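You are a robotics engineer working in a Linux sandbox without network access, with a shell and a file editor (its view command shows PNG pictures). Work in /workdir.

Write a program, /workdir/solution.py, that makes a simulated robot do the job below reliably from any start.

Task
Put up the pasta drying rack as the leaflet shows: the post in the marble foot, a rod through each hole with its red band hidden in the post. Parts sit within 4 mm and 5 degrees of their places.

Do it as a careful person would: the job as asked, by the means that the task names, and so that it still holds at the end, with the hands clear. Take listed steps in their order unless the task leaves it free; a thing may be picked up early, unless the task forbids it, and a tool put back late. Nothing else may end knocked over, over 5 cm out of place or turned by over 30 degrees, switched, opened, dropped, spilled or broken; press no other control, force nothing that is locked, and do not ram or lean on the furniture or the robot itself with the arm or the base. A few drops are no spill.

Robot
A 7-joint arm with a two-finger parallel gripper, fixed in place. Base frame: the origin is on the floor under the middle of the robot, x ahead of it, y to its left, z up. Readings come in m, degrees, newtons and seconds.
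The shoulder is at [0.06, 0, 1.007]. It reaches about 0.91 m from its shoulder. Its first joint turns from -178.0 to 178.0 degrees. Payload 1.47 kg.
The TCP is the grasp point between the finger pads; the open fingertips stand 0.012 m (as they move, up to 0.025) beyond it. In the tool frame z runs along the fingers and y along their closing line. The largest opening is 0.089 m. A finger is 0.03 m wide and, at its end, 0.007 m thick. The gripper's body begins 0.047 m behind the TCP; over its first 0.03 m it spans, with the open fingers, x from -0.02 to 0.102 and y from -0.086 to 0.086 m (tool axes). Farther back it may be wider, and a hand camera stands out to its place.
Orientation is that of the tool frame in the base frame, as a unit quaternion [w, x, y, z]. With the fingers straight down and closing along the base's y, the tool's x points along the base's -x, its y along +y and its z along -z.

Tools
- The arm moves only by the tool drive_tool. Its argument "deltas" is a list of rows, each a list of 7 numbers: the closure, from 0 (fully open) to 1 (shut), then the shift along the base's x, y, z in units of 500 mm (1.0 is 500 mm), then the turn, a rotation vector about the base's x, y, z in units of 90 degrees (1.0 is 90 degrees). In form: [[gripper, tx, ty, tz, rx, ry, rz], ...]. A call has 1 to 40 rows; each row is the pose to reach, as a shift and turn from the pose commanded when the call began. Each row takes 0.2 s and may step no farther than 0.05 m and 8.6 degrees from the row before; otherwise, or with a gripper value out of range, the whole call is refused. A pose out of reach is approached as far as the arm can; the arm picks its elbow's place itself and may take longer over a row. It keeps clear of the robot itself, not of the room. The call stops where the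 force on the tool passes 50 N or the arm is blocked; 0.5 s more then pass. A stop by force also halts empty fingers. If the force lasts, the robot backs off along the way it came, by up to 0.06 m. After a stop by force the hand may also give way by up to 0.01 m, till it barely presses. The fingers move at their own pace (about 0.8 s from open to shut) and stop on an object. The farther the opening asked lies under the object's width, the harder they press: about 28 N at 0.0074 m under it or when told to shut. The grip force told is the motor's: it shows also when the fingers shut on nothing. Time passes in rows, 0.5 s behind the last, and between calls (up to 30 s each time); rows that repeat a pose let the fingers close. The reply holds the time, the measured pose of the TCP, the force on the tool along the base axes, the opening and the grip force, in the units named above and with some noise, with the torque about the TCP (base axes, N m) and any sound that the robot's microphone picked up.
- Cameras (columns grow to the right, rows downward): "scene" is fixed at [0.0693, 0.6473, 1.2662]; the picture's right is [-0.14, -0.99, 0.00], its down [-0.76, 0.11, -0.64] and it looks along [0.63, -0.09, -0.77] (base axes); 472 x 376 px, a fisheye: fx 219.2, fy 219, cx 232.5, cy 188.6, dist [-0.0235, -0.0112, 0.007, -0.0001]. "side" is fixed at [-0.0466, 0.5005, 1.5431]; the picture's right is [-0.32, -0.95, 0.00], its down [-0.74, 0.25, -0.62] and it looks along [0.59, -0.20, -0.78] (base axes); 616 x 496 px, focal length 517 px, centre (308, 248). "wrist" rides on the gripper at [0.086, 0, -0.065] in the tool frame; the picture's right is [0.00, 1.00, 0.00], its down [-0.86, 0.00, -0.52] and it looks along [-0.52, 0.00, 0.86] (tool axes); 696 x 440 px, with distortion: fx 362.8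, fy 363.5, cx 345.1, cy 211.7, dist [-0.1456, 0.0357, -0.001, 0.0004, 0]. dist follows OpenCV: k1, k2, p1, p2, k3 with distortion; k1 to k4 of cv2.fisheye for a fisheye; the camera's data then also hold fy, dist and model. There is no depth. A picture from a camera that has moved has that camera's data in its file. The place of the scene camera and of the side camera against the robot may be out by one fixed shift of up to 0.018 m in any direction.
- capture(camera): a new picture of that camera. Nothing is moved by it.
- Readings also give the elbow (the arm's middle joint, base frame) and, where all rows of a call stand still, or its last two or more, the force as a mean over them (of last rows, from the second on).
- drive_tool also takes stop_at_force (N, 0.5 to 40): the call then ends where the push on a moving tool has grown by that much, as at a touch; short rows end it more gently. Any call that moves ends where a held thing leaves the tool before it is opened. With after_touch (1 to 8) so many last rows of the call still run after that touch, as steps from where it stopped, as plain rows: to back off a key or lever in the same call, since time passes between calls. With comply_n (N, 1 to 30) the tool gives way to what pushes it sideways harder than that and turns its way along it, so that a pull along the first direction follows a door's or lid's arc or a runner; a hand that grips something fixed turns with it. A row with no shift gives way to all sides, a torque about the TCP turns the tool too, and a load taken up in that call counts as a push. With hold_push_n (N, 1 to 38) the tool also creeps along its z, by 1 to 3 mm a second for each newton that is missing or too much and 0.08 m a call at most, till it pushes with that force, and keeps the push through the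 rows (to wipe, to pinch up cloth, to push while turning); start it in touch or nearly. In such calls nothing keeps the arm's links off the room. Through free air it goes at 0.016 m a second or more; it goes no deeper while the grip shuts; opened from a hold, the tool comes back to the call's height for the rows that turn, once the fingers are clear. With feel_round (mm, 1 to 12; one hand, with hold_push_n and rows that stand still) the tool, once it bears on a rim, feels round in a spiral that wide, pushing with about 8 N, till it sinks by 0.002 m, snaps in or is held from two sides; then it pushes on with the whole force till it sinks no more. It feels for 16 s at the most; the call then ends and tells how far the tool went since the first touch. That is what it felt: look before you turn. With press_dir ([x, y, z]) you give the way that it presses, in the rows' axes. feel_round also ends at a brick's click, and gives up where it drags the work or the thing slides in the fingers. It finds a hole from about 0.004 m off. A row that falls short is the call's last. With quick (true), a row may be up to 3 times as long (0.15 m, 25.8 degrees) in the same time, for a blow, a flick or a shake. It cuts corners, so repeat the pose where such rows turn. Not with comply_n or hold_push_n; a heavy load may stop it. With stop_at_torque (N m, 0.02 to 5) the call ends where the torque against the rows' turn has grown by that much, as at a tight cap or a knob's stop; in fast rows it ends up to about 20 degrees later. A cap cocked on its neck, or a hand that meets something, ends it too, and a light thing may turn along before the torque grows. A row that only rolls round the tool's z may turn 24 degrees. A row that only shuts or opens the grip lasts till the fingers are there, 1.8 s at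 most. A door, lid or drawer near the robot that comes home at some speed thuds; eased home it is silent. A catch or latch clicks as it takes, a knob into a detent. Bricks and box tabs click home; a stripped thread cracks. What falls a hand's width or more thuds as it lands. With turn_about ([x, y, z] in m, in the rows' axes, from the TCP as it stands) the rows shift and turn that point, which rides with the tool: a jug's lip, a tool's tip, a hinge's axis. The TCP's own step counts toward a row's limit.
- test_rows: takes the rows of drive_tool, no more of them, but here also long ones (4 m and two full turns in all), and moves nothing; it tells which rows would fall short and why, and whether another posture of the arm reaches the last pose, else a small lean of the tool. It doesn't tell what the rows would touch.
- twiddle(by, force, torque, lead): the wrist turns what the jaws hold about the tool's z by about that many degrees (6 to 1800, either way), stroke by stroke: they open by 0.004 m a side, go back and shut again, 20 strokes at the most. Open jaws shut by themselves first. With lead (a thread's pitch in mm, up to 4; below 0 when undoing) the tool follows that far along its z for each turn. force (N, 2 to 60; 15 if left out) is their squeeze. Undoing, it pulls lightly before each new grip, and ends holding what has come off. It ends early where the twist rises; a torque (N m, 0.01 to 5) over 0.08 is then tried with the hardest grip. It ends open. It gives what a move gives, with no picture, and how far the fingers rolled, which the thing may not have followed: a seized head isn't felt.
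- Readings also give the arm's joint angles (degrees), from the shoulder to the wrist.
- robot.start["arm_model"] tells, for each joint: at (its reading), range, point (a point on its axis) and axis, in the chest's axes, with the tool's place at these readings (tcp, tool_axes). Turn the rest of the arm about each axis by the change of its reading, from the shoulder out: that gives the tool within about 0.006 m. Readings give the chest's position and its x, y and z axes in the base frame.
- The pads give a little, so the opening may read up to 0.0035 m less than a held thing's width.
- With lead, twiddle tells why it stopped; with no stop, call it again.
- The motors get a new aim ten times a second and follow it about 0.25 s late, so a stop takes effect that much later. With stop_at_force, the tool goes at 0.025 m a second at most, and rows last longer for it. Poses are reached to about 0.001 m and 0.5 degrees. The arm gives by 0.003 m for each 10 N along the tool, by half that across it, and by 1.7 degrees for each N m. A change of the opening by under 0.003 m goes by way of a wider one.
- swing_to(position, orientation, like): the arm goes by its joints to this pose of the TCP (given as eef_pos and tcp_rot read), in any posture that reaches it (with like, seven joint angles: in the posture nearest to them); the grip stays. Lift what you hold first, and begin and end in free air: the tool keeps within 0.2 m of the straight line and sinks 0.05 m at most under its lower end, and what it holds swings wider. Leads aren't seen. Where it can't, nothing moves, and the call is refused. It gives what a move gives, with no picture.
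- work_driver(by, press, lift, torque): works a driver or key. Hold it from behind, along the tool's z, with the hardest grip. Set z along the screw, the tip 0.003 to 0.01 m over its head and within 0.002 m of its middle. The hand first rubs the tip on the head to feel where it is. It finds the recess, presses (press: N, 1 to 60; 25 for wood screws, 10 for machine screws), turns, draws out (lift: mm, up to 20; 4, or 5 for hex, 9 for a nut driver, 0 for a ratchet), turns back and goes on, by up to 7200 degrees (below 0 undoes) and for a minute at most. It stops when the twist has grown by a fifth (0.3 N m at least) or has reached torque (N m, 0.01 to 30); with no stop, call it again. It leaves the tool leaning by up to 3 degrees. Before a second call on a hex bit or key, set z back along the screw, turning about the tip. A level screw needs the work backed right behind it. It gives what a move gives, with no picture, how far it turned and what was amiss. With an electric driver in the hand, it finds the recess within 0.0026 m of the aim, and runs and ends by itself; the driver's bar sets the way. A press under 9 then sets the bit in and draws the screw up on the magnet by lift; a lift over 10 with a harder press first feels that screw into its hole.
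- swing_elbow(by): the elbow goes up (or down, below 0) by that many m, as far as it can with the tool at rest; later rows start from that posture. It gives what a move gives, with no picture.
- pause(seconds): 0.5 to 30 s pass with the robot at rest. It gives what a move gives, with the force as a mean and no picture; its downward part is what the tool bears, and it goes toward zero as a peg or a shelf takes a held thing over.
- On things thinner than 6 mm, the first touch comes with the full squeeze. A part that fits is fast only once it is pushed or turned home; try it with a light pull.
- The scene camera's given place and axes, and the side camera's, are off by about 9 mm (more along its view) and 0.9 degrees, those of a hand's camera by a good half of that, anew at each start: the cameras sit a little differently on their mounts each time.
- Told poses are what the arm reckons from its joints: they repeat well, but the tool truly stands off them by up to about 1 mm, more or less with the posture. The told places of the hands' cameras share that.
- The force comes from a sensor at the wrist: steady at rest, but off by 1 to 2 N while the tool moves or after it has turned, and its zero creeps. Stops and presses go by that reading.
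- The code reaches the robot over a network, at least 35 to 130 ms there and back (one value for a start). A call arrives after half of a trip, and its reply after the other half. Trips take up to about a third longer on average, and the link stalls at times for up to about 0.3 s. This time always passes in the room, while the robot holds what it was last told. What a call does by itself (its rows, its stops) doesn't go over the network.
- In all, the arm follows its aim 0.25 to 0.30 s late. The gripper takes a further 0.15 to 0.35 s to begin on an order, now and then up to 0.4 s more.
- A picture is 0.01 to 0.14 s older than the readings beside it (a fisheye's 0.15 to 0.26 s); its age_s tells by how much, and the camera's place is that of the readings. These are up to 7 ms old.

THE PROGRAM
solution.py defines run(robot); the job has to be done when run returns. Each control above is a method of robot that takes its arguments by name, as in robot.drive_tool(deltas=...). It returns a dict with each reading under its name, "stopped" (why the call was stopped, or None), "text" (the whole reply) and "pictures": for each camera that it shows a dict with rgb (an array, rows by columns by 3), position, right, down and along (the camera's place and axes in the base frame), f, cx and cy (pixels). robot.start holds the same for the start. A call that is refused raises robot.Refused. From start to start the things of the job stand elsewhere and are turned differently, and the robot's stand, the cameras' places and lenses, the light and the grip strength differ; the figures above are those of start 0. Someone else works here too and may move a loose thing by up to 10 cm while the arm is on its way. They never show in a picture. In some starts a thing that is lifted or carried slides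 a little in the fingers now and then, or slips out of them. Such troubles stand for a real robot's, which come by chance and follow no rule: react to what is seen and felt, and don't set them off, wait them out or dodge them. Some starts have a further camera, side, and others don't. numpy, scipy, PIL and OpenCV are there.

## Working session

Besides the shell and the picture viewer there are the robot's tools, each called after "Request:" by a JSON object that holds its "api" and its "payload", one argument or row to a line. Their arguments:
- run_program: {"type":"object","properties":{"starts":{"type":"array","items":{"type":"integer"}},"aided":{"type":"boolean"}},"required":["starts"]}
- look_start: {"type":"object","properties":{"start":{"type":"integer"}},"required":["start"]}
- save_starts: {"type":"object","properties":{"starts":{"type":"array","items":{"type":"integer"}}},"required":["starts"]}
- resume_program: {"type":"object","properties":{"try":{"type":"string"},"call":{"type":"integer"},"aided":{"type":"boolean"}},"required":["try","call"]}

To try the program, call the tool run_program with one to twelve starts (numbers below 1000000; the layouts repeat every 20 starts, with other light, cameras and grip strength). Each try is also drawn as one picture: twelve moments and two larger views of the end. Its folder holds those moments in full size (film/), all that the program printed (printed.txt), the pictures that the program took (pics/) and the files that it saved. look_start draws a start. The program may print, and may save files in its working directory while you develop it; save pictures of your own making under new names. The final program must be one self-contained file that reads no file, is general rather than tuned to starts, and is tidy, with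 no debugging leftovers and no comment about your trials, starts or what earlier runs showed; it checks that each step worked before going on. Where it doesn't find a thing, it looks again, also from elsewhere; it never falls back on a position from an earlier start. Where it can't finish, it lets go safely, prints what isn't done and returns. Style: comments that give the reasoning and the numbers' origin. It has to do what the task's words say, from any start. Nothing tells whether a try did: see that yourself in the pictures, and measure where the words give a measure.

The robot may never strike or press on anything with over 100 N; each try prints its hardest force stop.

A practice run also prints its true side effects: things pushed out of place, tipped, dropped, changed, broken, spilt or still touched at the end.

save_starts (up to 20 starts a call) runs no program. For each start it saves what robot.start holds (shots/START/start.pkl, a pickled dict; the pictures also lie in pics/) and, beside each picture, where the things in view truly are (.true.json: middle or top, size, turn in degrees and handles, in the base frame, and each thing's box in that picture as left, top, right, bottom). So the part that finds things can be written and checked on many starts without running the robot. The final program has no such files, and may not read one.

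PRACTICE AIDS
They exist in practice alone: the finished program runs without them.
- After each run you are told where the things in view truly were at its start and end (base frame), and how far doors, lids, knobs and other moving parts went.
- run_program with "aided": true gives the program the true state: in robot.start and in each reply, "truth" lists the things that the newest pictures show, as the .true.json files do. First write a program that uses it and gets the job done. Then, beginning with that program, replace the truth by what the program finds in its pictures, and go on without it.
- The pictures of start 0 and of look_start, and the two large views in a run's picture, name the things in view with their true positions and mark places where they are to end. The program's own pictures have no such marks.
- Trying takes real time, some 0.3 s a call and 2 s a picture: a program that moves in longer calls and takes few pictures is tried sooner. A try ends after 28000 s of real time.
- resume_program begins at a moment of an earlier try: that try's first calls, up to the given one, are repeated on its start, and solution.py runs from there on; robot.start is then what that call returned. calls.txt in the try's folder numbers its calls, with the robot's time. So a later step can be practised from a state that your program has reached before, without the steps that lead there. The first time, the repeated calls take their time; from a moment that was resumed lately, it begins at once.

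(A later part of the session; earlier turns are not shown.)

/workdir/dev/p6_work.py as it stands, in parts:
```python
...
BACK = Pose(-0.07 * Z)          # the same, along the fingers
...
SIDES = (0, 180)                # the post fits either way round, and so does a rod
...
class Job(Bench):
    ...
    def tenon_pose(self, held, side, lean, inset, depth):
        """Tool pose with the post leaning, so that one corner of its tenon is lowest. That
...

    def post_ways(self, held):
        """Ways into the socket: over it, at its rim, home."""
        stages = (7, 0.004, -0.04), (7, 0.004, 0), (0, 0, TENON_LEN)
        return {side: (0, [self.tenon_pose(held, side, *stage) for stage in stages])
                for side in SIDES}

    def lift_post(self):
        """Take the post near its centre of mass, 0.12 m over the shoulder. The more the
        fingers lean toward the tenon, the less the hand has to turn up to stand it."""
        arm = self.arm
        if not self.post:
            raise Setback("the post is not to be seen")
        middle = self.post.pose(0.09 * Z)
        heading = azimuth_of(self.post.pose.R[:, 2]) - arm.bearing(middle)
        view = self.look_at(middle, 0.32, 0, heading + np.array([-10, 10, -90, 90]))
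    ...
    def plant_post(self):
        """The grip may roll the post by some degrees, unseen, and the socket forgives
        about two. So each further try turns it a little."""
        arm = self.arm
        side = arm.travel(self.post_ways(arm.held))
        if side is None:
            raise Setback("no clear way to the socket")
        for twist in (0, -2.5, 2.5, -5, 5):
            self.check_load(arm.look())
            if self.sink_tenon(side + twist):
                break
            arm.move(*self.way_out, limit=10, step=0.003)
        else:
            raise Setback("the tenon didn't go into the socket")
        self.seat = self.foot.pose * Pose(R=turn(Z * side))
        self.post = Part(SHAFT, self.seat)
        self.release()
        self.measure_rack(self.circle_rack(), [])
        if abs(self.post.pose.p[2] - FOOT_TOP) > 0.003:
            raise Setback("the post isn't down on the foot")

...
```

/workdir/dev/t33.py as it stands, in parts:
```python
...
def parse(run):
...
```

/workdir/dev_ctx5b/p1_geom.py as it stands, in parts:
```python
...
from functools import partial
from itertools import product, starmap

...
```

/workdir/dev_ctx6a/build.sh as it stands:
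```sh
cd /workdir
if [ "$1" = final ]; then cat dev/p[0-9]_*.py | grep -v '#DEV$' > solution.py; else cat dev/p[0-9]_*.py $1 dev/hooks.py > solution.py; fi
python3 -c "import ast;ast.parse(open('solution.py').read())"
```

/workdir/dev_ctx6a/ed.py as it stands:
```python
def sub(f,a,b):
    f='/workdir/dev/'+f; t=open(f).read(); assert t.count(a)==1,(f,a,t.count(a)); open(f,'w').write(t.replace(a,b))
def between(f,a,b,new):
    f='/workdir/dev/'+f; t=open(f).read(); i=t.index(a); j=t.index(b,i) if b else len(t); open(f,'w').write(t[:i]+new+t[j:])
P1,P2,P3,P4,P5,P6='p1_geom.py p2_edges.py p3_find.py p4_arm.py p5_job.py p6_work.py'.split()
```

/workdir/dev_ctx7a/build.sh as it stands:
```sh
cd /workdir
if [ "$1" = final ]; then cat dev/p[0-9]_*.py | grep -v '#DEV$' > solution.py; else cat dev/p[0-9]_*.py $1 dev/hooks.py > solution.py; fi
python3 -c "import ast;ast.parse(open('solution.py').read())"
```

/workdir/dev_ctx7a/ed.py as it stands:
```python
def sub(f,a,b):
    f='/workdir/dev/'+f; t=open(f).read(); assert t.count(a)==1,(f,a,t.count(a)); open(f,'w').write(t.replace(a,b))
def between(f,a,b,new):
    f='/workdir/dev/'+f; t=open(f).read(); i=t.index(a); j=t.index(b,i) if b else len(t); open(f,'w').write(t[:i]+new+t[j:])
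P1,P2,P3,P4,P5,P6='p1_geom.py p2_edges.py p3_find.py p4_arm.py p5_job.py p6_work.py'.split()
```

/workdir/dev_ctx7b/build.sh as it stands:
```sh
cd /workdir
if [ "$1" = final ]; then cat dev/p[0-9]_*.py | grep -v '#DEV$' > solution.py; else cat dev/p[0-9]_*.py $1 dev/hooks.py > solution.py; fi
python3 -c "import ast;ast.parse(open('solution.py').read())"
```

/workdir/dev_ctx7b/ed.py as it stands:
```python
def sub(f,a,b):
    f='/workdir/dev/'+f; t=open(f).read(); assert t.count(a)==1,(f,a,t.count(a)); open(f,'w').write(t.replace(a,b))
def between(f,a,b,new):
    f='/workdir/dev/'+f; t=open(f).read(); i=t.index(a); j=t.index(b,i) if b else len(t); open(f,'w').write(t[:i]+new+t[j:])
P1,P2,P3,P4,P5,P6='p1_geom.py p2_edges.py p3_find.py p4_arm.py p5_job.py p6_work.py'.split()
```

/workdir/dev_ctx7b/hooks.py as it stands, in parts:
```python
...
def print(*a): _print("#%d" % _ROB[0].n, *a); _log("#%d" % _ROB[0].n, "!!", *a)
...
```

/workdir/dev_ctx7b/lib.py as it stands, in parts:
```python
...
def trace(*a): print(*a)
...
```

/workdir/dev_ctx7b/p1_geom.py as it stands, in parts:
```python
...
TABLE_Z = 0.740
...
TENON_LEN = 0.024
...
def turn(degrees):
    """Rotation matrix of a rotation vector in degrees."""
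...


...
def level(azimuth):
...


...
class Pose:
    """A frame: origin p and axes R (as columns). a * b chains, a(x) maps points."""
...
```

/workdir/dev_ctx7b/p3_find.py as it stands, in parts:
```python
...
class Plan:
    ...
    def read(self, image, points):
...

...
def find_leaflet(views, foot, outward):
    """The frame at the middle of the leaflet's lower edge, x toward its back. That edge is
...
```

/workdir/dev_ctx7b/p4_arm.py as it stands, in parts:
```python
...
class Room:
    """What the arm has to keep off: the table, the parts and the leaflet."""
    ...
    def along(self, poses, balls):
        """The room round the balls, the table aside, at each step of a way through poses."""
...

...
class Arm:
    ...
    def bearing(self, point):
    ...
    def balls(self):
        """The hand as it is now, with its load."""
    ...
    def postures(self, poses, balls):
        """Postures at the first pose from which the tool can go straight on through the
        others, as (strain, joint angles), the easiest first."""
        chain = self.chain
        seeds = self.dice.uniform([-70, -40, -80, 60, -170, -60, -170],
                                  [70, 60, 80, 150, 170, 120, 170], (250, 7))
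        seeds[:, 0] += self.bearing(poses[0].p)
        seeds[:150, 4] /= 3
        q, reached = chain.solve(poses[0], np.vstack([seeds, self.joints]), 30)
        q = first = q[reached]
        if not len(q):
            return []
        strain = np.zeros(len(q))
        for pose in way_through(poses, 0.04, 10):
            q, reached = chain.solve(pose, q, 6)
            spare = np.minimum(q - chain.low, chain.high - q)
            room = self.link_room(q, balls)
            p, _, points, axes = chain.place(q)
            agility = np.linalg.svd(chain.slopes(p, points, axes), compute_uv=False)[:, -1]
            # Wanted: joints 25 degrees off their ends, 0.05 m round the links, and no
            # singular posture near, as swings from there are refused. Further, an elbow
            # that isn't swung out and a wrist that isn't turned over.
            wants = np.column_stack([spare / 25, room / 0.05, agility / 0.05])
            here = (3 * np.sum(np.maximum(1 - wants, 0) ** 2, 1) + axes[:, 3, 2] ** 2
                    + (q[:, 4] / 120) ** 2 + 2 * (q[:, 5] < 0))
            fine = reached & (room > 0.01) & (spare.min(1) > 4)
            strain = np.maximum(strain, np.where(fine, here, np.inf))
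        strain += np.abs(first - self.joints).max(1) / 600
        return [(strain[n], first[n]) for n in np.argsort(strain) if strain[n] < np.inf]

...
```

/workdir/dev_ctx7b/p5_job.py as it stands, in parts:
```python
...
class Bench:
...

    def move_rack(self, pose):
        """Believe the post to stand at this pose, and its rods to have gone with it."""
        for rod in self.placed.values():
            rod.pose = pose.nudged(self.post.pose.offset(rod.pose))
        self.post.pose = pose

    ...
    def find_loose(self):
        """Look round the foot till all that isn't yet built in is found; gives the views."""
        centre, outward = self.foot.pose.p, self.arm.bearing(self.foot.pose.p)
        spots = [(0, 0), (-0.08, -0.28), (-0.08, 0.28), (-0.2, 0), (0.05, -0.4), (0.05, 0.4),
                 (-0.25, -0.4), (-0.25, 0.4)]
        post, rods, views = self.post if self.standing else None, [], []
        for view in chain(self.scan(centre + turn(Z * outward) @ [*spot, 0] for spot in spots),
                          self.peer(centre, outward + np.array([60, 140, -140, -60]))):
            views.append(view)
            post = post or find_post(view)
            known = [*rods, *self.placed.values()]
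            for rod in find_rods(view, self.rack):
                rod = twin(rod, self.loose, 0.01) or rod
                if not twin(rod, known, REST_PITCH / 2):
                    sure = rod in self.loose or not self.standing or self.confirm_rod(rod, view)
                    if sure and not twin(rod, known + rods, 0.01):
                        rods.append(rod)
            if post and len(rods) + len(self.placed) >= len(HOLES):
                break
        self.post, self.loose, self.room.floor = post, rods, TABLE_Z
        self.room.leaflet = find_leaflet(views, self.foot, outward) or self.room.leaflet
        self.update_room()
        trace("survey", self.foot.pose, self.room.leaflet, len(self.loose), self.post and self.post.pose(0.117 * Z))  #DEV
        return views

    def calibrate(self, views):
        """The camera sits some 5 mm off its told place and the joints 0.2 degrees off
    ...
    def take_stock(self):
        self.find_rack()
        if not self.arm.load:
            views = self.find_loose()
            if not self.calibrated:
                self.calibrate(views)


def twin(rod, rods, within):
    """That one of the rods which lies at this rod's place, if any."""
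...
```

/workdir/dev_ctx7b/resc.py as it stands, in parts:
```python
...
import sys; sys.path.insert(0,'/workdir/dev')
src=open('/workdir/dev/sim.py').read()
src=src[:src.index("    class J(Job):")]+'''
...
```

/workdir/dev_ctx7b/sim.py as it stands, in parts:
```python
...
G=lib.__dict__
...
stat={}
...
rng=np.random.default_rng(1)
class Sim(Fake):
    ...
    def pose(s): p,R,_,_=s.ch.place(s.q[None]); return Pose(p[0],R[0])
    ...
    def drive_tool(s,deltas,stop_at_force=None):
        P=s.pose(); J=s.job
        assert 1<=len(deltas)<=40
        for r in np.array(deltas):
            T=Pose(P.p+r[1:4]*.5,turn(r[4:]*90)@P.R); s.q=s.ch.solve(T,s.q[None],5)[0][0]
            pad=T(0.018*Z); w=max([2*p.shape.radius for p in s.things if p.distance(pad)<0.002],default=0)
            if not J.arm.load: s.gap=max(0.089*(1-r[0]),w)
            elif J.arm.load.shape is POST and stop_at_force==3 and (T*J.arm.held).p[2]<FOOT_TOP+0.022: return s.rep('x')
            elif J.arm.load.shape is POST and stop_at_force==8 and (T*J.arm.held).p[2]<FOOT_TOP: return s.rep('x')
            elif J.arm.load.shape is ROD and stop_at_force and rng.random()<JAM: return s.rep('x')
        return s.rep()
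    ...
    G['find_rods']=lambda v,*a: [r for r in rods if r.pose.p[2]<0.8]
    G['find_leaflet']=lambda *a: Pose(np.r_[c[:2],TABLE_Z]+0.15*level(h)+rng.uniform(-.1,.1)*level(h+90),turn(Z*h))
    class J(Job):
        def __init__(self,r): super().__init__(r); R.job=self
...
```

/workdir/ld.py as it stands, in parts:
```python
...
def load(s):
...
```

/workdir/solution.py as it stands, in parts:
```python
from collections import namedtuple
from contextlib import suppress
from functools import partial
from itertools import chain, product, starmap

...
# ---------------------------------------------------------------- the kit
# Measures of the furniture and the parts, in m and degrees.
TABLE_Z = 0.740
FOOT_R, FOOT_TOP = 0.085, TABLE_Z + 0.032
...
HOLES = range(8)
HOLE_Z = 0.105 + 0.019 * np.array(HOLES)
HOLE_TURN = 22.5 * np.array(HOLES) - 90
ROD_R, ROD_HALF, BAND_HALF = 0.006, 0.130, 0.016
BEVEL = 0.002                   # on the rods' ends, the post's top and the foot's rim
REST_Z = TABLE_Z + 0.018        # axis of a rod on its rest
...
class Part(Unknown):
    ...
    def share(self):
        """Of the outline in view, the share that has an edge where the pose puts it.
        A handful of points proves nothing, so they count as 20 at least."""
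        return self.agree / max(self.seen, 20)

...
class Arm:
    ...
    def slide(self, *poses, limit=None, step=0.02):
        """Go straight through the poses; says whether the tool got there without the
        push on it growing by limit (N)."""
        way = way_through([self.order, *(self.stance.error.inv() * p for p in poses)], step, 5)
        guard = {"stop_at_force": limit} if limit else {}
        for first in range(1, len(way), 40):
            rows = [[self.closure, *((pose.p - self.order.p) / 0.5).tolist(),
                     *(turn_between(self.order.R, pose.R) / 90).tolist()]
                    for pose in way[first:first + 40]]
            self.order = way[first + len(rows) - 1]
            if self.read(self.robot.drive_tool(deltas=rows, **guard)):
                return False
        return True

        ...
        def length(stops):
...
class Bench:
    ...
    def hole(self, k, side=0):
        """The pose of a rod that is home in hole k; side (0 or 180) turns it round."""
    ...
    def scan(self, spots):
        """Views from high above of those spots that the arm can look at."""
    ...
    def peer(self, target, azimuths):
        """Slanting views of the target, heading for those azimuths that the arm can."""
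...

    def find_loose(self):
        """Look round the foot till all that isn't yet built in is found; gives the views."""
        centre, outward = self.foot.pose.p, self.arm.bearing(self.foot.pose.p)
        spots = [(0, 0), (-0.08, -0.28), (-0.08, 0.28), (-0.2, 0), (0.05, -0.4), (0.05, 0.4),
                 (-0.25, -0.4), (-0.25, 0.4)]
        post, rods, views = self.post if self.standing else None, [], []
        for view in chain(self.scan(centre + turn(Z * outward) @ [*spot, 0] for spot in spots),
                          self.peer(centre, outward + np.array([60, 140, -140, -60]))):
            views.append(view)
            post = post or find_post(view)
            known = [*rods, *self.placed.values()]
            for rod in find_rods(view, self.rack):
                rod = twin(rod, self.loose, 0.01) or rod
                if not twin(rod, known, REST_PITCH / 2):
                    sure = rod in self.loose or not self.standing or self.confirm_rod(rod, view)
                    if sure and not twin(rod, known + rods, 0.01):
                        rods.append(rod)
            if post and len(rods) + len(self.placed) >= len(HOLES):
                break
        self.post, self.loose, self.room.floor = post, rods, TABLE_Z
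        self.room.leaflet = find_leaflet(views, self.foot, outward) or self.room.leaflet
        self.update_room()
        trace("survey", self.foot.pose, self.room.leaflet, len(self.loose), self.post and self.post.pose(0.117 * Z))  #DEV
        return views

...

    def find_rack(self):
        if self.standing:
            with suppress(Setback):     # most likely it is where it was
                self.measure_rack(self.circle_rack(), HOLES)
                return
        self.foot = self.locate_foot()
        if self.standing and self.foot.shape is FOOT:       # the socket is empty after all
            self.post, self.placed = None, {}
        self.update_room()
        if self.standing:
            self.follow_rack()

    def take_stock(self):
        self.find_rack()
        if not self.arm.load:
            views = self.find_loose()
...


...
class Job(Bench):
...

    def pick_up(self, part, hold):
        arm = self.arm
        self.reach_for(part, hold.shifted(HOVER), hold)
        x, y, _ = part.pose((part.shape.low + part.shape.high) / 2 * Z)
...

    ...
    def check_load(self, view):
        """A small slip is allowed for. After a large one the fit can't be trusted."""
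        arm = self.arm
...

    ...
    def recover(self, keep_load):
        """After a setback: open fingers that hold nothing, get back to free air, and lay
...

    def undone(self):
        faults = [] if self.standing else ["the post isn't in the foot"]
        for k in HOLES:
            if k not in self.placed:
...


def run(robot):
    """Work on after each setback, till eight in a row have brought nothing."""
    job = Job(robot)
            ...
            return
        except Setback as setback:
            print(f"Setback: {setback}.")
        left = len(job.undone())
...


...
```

```bash
cd /workdir; cp -r dev dev_ctx7c; cat > /tmp/e.py <<'EOF'
from ed import *
sub(P4, '''        q = first = q[reached]
        if not len(q):
            return []
''', '''        q = first = q[reached]
        # Hand and load should stay 0.025 m off the leaflet, whose place is known to 0.005 m.
        paper = Room([], self.room.leaflet).along(poses, balls).min()
        if not len(q) or paper < -0.005:
            return []
''')
sub(P4, '''        strain += np.abs(first - self.joints).max(1) / 600
''', '''        strain += np.abs(first - self.joints).max(1) / 600 + 4 * max(1 - paper / 0.025, 0) ** 2
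''')
sub(P5, '''        self.room.leaflet = find_leaflet(views, self.foot, outward) or self.room.leaflet
''', '''        self.locate_leaflet(views)
''')
sub(P5, '''    def move_rack(self''', '''    def locate_leaflet(self, views):
        outward = self.arm.bearing(self.foot.pose.p)
        self.room.leaflet = find_leaflet(views, self.foot, outward) or self.room.leaflet

    def move_rack(self''')
sub(P5, '''            if not self.calibrated:
                self.calibrate(views)
''', '''            if not self.calibrated:
                self.calibrate(list(views))
                self.locate_leaflet(views)
                trace("leaflet", self.room.leaflet)  #DEV
''')
between(P6, '''    def post_ways(self''', '''    def lift_post(self''', '''    def post_ways(self, held):
        """Ways into the socket: over it, at its rim, home, and the hand's way back."""
        stages = (7, 0.004, -0.04), (7, 0.004, 0), (0, 0, TENON_LEN)
        ways = {side: [self.tenon_pose(held, side, *stage) for stage in stages] for side in SIDES}
        return {side: (0, [*way, way[-1] * BACK]) for side, way in ways.items()}

''')
sub(P6, '''        about two. So each further try turns it a little."""''', '''        about two. So from the third try on it is turned a little."""''')
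sub(P6, "for twist in (0, -2.5, 2.5, -5, 5):", "for twist in (0, 0, -2.5, 2.5, -5, 5):")
EOF
(cd dev; PYTHONPATH=.:$PYTHONPATH python3 /tmp/e.py); sh dev/build.sh
python3 - <<'EOF'
import glob,re,pickle,numpy as np
L={}
for d in sorted(glob.glob('/workdir/runs/0[12][0-9]_start*/trace.txt')):
    if int(d.split('/')[-2][:3])<14: continue
    s=int(d.split('start')[1].split('/')[0])%20
    for l in open(d):
        m=re.search(r'survey <(\S+) (\S+) .*?> <(\S+) (\S+) \S+ \| \S+ \S+ (\S+)>',l)
        if m: L.setdefault(s,[]).append([float(m[3])-float(m[1]),float(m[4])-float(m[2]),float(m[5])])
M={s:np.median(v,0) for s,v in L.items()}; pickle.dump(M,open('/workdir/dev/leaf.pkl','wb'))
for s in sorted(L): v=np.array(L[s]); a=np.radians(v[:,2]); b=v[:,0]*np.cos(a)+v[:,1]*np.sin(a); c=-v[:,0]*np.sin(a)+v[:,1]*np.cos(a); print(s,len(v),'dist',np.int32(np.percentile(b,[0,50,100])),'side',np.int32(np.percentile(c,[0,50,100])),'yaw',np.int32(np.percentile(v[:,2],[0,50,100])))
EOF
python3 - <<'EOF'
t=open('/workdir/dev/sim.py').read()
a="    G['find_leaflet']=lambda *a: Pose(np.r_[c[:2],TABLE_Z]+0.15*level(h)+rng.uniform(-.1,.1)*level(h+90),turn(Z*h))\n"
b="""    lf=pickle.load(open('/workdir/dev/leaf.pkl','rb'))[s%20]
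    G['find_leaflet']=lambda *a: Pose(np.r_[c[:2]+lf[:2]/1000,TABLE_Z],turn(Z*lf[2]))
"""
assert a in t; t=t.replace(a,b)
a="            pad=T(0.018*Z)"
t=t.replace(a,"            stat['paper']=min(stat.get('paper',(1,)),(round(float(Room([],J.room.leaflet).along([T],J.arm.balls()).min()),3),len(J.placed),bool(J.arm.load)))\n"+a)
open('/workdir/dev/sim.py','w').write(t)
EOF
(python3 dev/sim.py 1 15 12 16 2 3 7 8 17 19 | grep -v ^left | cut -c1-220 > /tmp/a.txt &  python3 dev/sim.py 0 4 5 6 9 10 11 13 14 18 | grep -v ^left | cut -c1-220 > /tmp/b.txt; wait); cat /tmp/a.txt /tmp/b.txt
```

```text
0 8 dist [185 193 194] side [-84 -77   0] yaw [44 46 46]
1 23 dist [167 168 171] side [ 0 76 84] yaw [-6 -6 -4]
2 8 dist [150 160 164] side [ 0 31 42] yaw [-11  -9  -6]
3 13 dist [180 182 184] side [-55 -48   0] yaw [-2  0  0]
4 11 dist [119 132 140] side [ 0 90 97] yaw [44 45 45]
5 26 dist [120 134 138] side [-91 -77  22] yaw [42 42 43]
6 5 dist [162 171 175] side [  0  97 105] yaw [35 35 36]
7 12 dist [151 159 162] side [-104 -104    0] yaw [0 1 1]
8 14 dist [137 145 206] side [-3 48 56] yaw [-11 -11  -2]
9 16 dist [158 168 171] side [-69 -56   0] yaw [48 48 50]
10 19 dist [179 192 198] side [-70 -48 -41] yaw [39 39 43]
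11 13 dist [189 201 201] side [70 77 77] yaw [52 52 53]
12 11 dist [188 195 198] side [-6  0  0] yaw [1 2 2]
13 9 dist [185 192 192] side [132 139 140] yaw [44 45 45]
14 2 dist [180 183 186] side [-56 -49 -42] yaw [42 42 42]
15 3 dist [165 173 173] side [-63 -63 -62] yaw [-11 -10 -10]
16 19 dist [155 173 183] side [-27  35  56] yaw [-1  0  0]
17 5 dist [144 147 150] side [ -4   0 118] yaw [-8 -7 -7]
18 9 dist [161 165 168] side [-21 -14  -6] yaw [34 36 36]
19 3 dist [173 173 176] side [  0  91 105] yaw [-3 -3 -2]
Still running in the background as job /tmp/bash_jobs.1000/31ba178549d6 (pid 9318).
```

```bash
cd /workdir; python3 - <<'EOF'
import glob,re,pickle,numpy as np
M=pickle.load(open('/workdir/dev/leaf.pkl','rb')); n=0
side=lambda v: -v[0]*np.sin(np.radians(v[2]))+v[1]*np.cos(np.radians(v[2]))
for d in sorted(glob.glob('/workdir/runs/0[12][0-9]_start*/trace.txt')):
    if int(d.split('/')[-2][:3])<16: continue
    s=int(d.split('start')[1].split('/')[0])%20
    for l in open(d):
        m=re.search(r'survey <(\S+) (\S+) .*?> <(\S+) (\S+) \S+ \| \S+ \S+ (\S+)>',l)
        if 'survey' in l and not m: print(d,l)
        if m:
            v=[float(m[3])-float(m[1]),float(m[4])-float(m[2]),float(m[5])]; n+=1
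            if abs(side(v)-side(M[s]))>25: print(d.split('/')[-2],l.split()[0],int(side(v)),int(side(M[s])))
print(n)
EOF
```

```text
016_start57 #7 112 0
017_start36 #255 6 34
018_start28 #718 20 49
018_start28 #793 21 49
018_start36 #382 7 34
018_start36 #413 -27 34
019_start21 #430 13 76
019_start21 #711 13 76
021_start77 #7 118 0
205
```

```bash
cd /workdir; cat /tmp/a.txt /tmp/b.txt | python3 -c "
import sys,re
t=sys.stdin.read()
for b in t.split('== ')[1:]:
    print(b.split('\n   calls')[0].replace('\n',' | ')[:200], re.findall(r\"'max': [\d.]+|'paper': \(.*?\)|'off': [\d.]+|calls \d+\",b))
"
```

```text
start 1 8 rods The rack is up. ['calls 269', "'max': 3.28", "'paper': (0.013, 0, False)", "'off': 0.0"]
start 15 8 rods The rack is up. ['calls 243', "'max': 2.71", "'paper': (0.023, 0, False)", "'off': 0.0"]
start 12 8 rods The rack is up. ['calls 274', "'max': 2.8", "'paper': (0.019, 3, True)", "'off': 0.0"]
start 16 8 rods The rack is up. ['calls 261', "'max': 2.85", "'paper': (0.054, 5, True)", "'off': 0.0"]
start 2 8 rods The rack is up. ['calls 247', "'max': 2.34", "'paper': (0.055, 6, False)", "'off': 0.0"]
start 3 8 rods The rack is up. ['calls 257', "'max': 3.1", "'paper': (0.059, 6, False)", "'off': 0.0"]
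start 7 8 rods The rack is up. ['calls 246', "'max': 3.1", "'paper': (0.054, 7, True)", "'off': 0.2"]
start 8 8 rods The rack is up. ['calls 246', "'max': 2.04", "'paper': (0.044, 5, False)", "'off': 0.0"]
start 17 8 rods The rack is up. ['calls 225', "'max': 2.81", "'paper': (0.017, 7, True)", "'off': 0.0"]
start 19 8 rods The rack is up. ['calls 243', "'max': 3.69", "'paper': (0.03, 0, False)", "'off': 0.0"]
start 0 8 rods The rack is up. ['calls 237', "'max': 2.85", "'paper': (0.036, 5, True)", "'off': 0.0"]
start 4 8 rods The rack is up. ['calls 241', "'max': 1.91", "'paper': (0.043, 5, False)", "'off': 0.0"]
start 5 8 rods The rack is up. ['calls 256', "'max': 2.04", "'paper': (0.018, 0, True)", "'off': 0.0"]
start 6 8 rods The rack is up. ['calls 267', "'max': 2.35", "'paper': (0.046, 4, True)", "'off': 0.0"]
start 9 8 rods The rack is up. ['calls 282', "'max': 2.8", "'paper': (0.057, 4, True)", "'off': 0.0"]
start 10 8 rods The rack is up. ['calls 264', "'max': 1.91", "'paper': (0.061, 0, True)", "'off': 0.3"]
start 11 8 rods The rack is up. ['calls 245', "'max': 4.43", "'paper': (0.093, 1, False)", "'off': 1.0"]
start 13 8 rods The rack is up. ['calls 238', "'max': 3.56", "'paper': (0.029, 4, True)", "'off': 0.0"]
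start 14 8 rods The rack is up. ['calls 260', "'max': 4.96", "'paper': (0.072, 0, True)", "'off': 0.0"]
start 18 8 rods The rack is up. ['calls 283', "'max': 4.42", "'paper': (0.035, 7, True)", "'off': 0.0"]
```

```bash
cd /workdir; cat > /tmp/e.py <<'EOF'
from ed import *
sub(P1, '''from collections import namedtuple
''', '''"""Put up the pasta drying rack: the post into the marble foot, then a rod through each hole.

The holes leave less than a millimetre round a rod, so all is measured with the hand's camera,
by fitting the parts' outlines to the edges in its pictures. The program

1. finds the foot, the post, the rods and the leaflet, and calibrates the camera on them,
2. takes the post and feels its tenon into the socket,
3. threads the rods from the lowest hole up, and centres each till its band is hidden,
4. looks the whole rack over, and mends what is amiss.

Each step is checked by sight or by feel. One that fails raises a Setback; the program then
frees the hand, takes stock afresh and goes on with what is left to do.

Lengths are in m, angles in degrees and forces in N, unless said otherwise.
"""
from collections import namedtuple
''')
sub(P1, "from itertools import chain, product, starmap", "from itertools import product, starmap")
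sub(P1, '''# Measures of the furniture and the parts, in m and degrees.
''', '''# Sizes of the table and the parts; the fine ones are measured on close pictures of them.
''')
sub(P1, '''HOLE_Z = 0.105 + 0.019 * np.array(HOLES)
HOLE_TURN = 22.5 * np.array(HOLES) - 90
ROD_R, ROD_HALF, BAND_HALF = 0.006, 0.130, 0.016
''', '''HOLE_Z = 0.105 + 0.019 * np.array(HOLES)    # over the shoulder
HOLE_TURN = 22.5 * np.array(HOLES) - 90     # from the tenon's short side
ROD_R, ROD_HALF, BAND_HALF = 0.006, 0.130, 0.016    # radius, half length, half the red band
''')
between(P5, '''    def find_loose(self''', '''            views.append(view)
            post = post or''', '''    def search(self):
        """Views of the table round the foot, from near it outward. They overlap by more than
        a rod's length. Last come slanting ones, for what the rack hides from above."""
        centre, outward = self.foot.pose.p, self.arm.bearing(self.foot.pose.p)
        spots = [(0, 0), (-0.08, -0.28), (-0.08, 0.28), (-0.2, 0), (0.05, -0.4), (0.05, 0.4),
                 (-0.25, -0.4), (-0.25, 0.4)]
        yield from self.scan(centre + turn(Z * outward) @ [*spot, 0] for spot in spots)
        yield from self.peer(centre, outward + np.array([60, 140, -140, -60]))

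    def find_loose(self):
        """Look round the foot till all that isn't yet built in is found; gives the views."""
        post, rods, views = self.post if self.standing else None, [], []
        for view in self.search():
''')
sub(P6, '''        except Setback as setback:
            print(f"Setback: {setback}.")''', '''        except (Setback, robot.Refused) as setback:
            print(f"Setback: {setback}.")''')
sub(P6, '''    with suppress(Setback):
        job.recover(keep_load=False)''', '''    with suppress(Setback, robot.Refused):
        job.recover(keep_load=False)''')
EOF
(cd dev; PYTHONPATH=.:$PYTHONPATH python3 /tmp/e.py); sh dev/build.sh final; awk 'length>100{print FILENAME": "FNR": "length}' solution.py; grep -n 'trace\|DEV\|start [0-9]\|trial' solution.py; python3 - <<'EOF'
import ast,re,collections
t=open('/workdir/solution.py').read(); tree=ast.parse(t)
words=collections.Counter()
for n in ast.walk(tree):
    if isinstance(n,ast.Name) and isinstance(n.ctx,ast.Load): words[n.id]+=1
    if isinstance(n,ast.Attribute) and isinstance(n.ctx,ast.Load): words[n.attr]+=1
for n in ast.walk(tree):
    if isinstance(n,(ast.FunctionDef,ast.ClassDef)) and not words[n.name] and not n.name.startswith('__'): print('unused def',n.name)
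    if isinstance(n,ast.Name) and isinstance(n.ctx,ast.Store) and not words[n.id] and n.id!='_': print('unused name',n.id,n.lineno)
    if isinstance(n,ast.Attribute) and isinstance(n.ctx,ast.Store) and not words[n.attr]: print('unused attr',n.attr,n.lineno)
    if isinstance(n,ast.alias) and not words[(n.asname or n.name).split('.')[0]]: print('unused import',n.name)
    if isinstance(n,ast.FunctionDef):
        loads={m.id for m in ast.walk(n) if isinstance(m,ast.Name) and isinstance(m.ctx,ast.Load)}
        for m in ast.walk(n):
            if isinstance(m,ast.Name) and isinstance(m.ctx,ast.Store) and m.id not in loads and m.id!='_': print('unused local',n.name,m.id)
        for a in n.args.args:
            if a.arg not in loads and a.arg!='self': print('unused arg',n.name,a.arg)
        if not ast.get_docstring(n) and n.end_lineno-n.lineno>5: print('nodoc',n.name,n.end_lineno-n.lineno)
print(len(t.split('\n')))
EOF
```

```text
unused def run
nodoc __init__ 10
nodoc __init__ 14
unused arg hides eye
nodoc __init__ 8
nodoc __init__ 15
nodoc __init__ 7
nodoc find_rack 10
nodoc take_stock 6
nodoc __init__ 6
nodoc pick_up 7
nodoc undone 7
1848
```

```bash
cd /workdir; cat > /tmp/e.py <<'EOF'
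from ed import *
sub(P2, '''        A handful of points proves nothing, so they count as 20 at least."""''',
'''        A handful of points proves nothing, so they count as 20 at least. A right fit gives
        about 0.9 against the table and 0.7 against other wood, a wrong one mostly under 0.5."""''')
sub(P5, '''    def find_rack(self):
''', '''    def find_rack(self):
        """Find the foot, and what is already built on it."""
''')
sub(P5, '''    def take_stock(self):
''', '''    def take_stock(self):
        """Find everything afresh. With a part in the hand, only the rack matters."""
''')
sub(P6, '''    def pick_up(self, part, hold):
''', '''    def pick_up(self, part, hold):
        """Take a part from above, lift it and see how it sits in the fingers."""
''')
sub(P6, '''    def undone(self):
''', '''    def undone(self):
        """What is amiss, as last seen."""
''')
sub(P4, '''        push on it growing by limit (N)."""''', '''        push on it growing by limit. In motion the force reads up to 2 N off, and the foot
        slides at about 10 N, so limits at the rack lie between these."""''')
sub(P6, '''        """A small slip is allowed for. After a large one the fit can't be trusted."""''',
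'''        """A small slip is allowed for. Past two thirds of the 21 degrees that are searched, the
        fit can't be trusted."""''')
sub(P6, '''    """Work on after each setback, till eight in a row have brought nothing."""''',
'''    """Work on after each setback, till eight in a row have brought nothing. The more there
    are in a row, the more chance sways the choice of grips and ways, so that tries differ."""''')
EOF
(cd dev; PYTHONPATH=.:$PYTHONPATH python3 /tmp/e.py); sh dev/build.sh final; awk 'length>100{print FILENAME": "FNR": "length}' solution.py; sh dev/build.sh dev/faults.py; python3 dev/sim.py 1 | cut -c1-200
```

```text
== start 1 8 rods The rack is up.
   calls 269 deg 4082 {1: 31, 'max': 3.28, 'paper': (0.013, 0, False), 2: 17, (0.03, True): 8, 'pieces': 22.0, 'over': 0.0, 'off': 0.0} cpu 66
```

```bash
cd /workdir; cat dev/build.sh; cat dev/faults.py; wc -l solution.py dev/p*.py
```

```text
cd /workdir
if [ "$1" = final ]; then cat dev/p[0-9]_*.py | grep -v '#DEV$' > solution.py; else cat dev/p[0-9]_*.py $1 dev/hooks.py > solution.py; fi
python3 -c "import ast;ast.parse(open('solution.py').read())"


# ---- practice only: my own fault injection (opens the fingers in a carry, or takes a rod askew)
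_F = {"done": set(), "rng": None, "drop": False}
_pick, _best = Job.pick_up, Arm.best_route
def _pick_up(self, part, hold):
    arm = self.arm
    k = len(self.placed)
    if _F["rng"] is None: _F["rng"] = np.random.default_rng(int(abs(arm.mount.pose.p.sum()) * 1e6) + 1)
    rng = _F["rng"]
    _F["drop"] = False
    if part.shape is not ROD and "post" not in _F["done"]:
        _F["done"].add("post")
        _pick(self, part, hold)
        _F["drop"] = "drop" if rng.random() < 0.8 else False
        return
    if part.shape is not ROD or k in _F["done"]:
        return _pick(self, part, hold)
    _F["done"].add(k)
    u = rng.random()
    nominal = hold.inv() * part.pose
    if u < 0.6 and longer_end(nominal)[0] > 0 and abs(part.pose.p[2] - REST_Z) < 0.004:
        phi = rng.uniform(35, 68)
        h2 = (hold * about_pads(phi)).shifted(0.002 * Z)
        way = [h2.shifted(HOVER), h2, h2.shifted(0.16 * Z), hold.shifted(0.2 * Z)]
        if Room(self.rack, self.room.leaflet).for_hand(way, ROD_GAP) > 0.015 and arm.travel({"fault": (0, way)}):
            print("FAULT pivot", k, round(phi))
            self.way_out, self.origin = [way[0]], part.pose
            arm.slide(h2, limit=6, step=0.005)
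            self.take(part)
            arm.move(*way[2:], step=0.008)
            arm.held, self.way_out = nominal, []
            return
    _pick(self, part, hold)
    _F["drop"] = "loose" if u < 0.45 else "drop" if u > 0.75 else False
Job.pick_up = _pick_up
def _best_route(self, goal):
    way = _best(self, goal)
    if way and _F["drop"] and self.load:
        kind, _F["drop"] = _F["drop"], False
        qs = np.array([self.joints, *way])
        s = np.r_[0, np.cumsum(np.abs(np.diff(qs, axis=0)).max(1))]
        f = min(1, _F["rng"].uniform(0.1, 1.2))
        with suppress(self.robot.Refused):
            for q in qs[1:][s[1:] < f * s[-1]]: self.swing(q)
            self.swing(np.array([np.interp(f * s[-1], s, c) for c in qs.T]))
        print("FAULT", kind, round(f, 2), self.load.pose.p.round(3))
        gap = 0.06 if self.load.shape is POST else 0.022 if kind == "drop" else _F["rng"].uniform(0.0112, 0.0124)
        out = self.robot.drive_tool(deltas=[[1 - gap / 0.0895, 0, 0, 0, 0, 0, 0]] * 2)
        trace("loosened", gap, out["finger_gap"], out["grip_force"])
        self.read(self.robot.drive_tool(deltas=[[1, 0, 0, 0, 0, 0, 0]] * 2))
        return [q for q in qs[1:][s[1:] > f * s[-1]]] or [goal]
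    return way
Arm.best_route = _best_route
_run0 = run
def run(robot):
    _F.update(done=set(), rng=None, drop=False)
    _run0(robot)
  1991 solution.py
   129 dev/p1_geom.py
   341 dev/p2_edges.py
   173 dev/p3_find.py
   399 dev/p4_arm.py
   242 dev/p5_job.py
   593 dev/p6_work.py
     9 dev/plant.py
  3877 total
```

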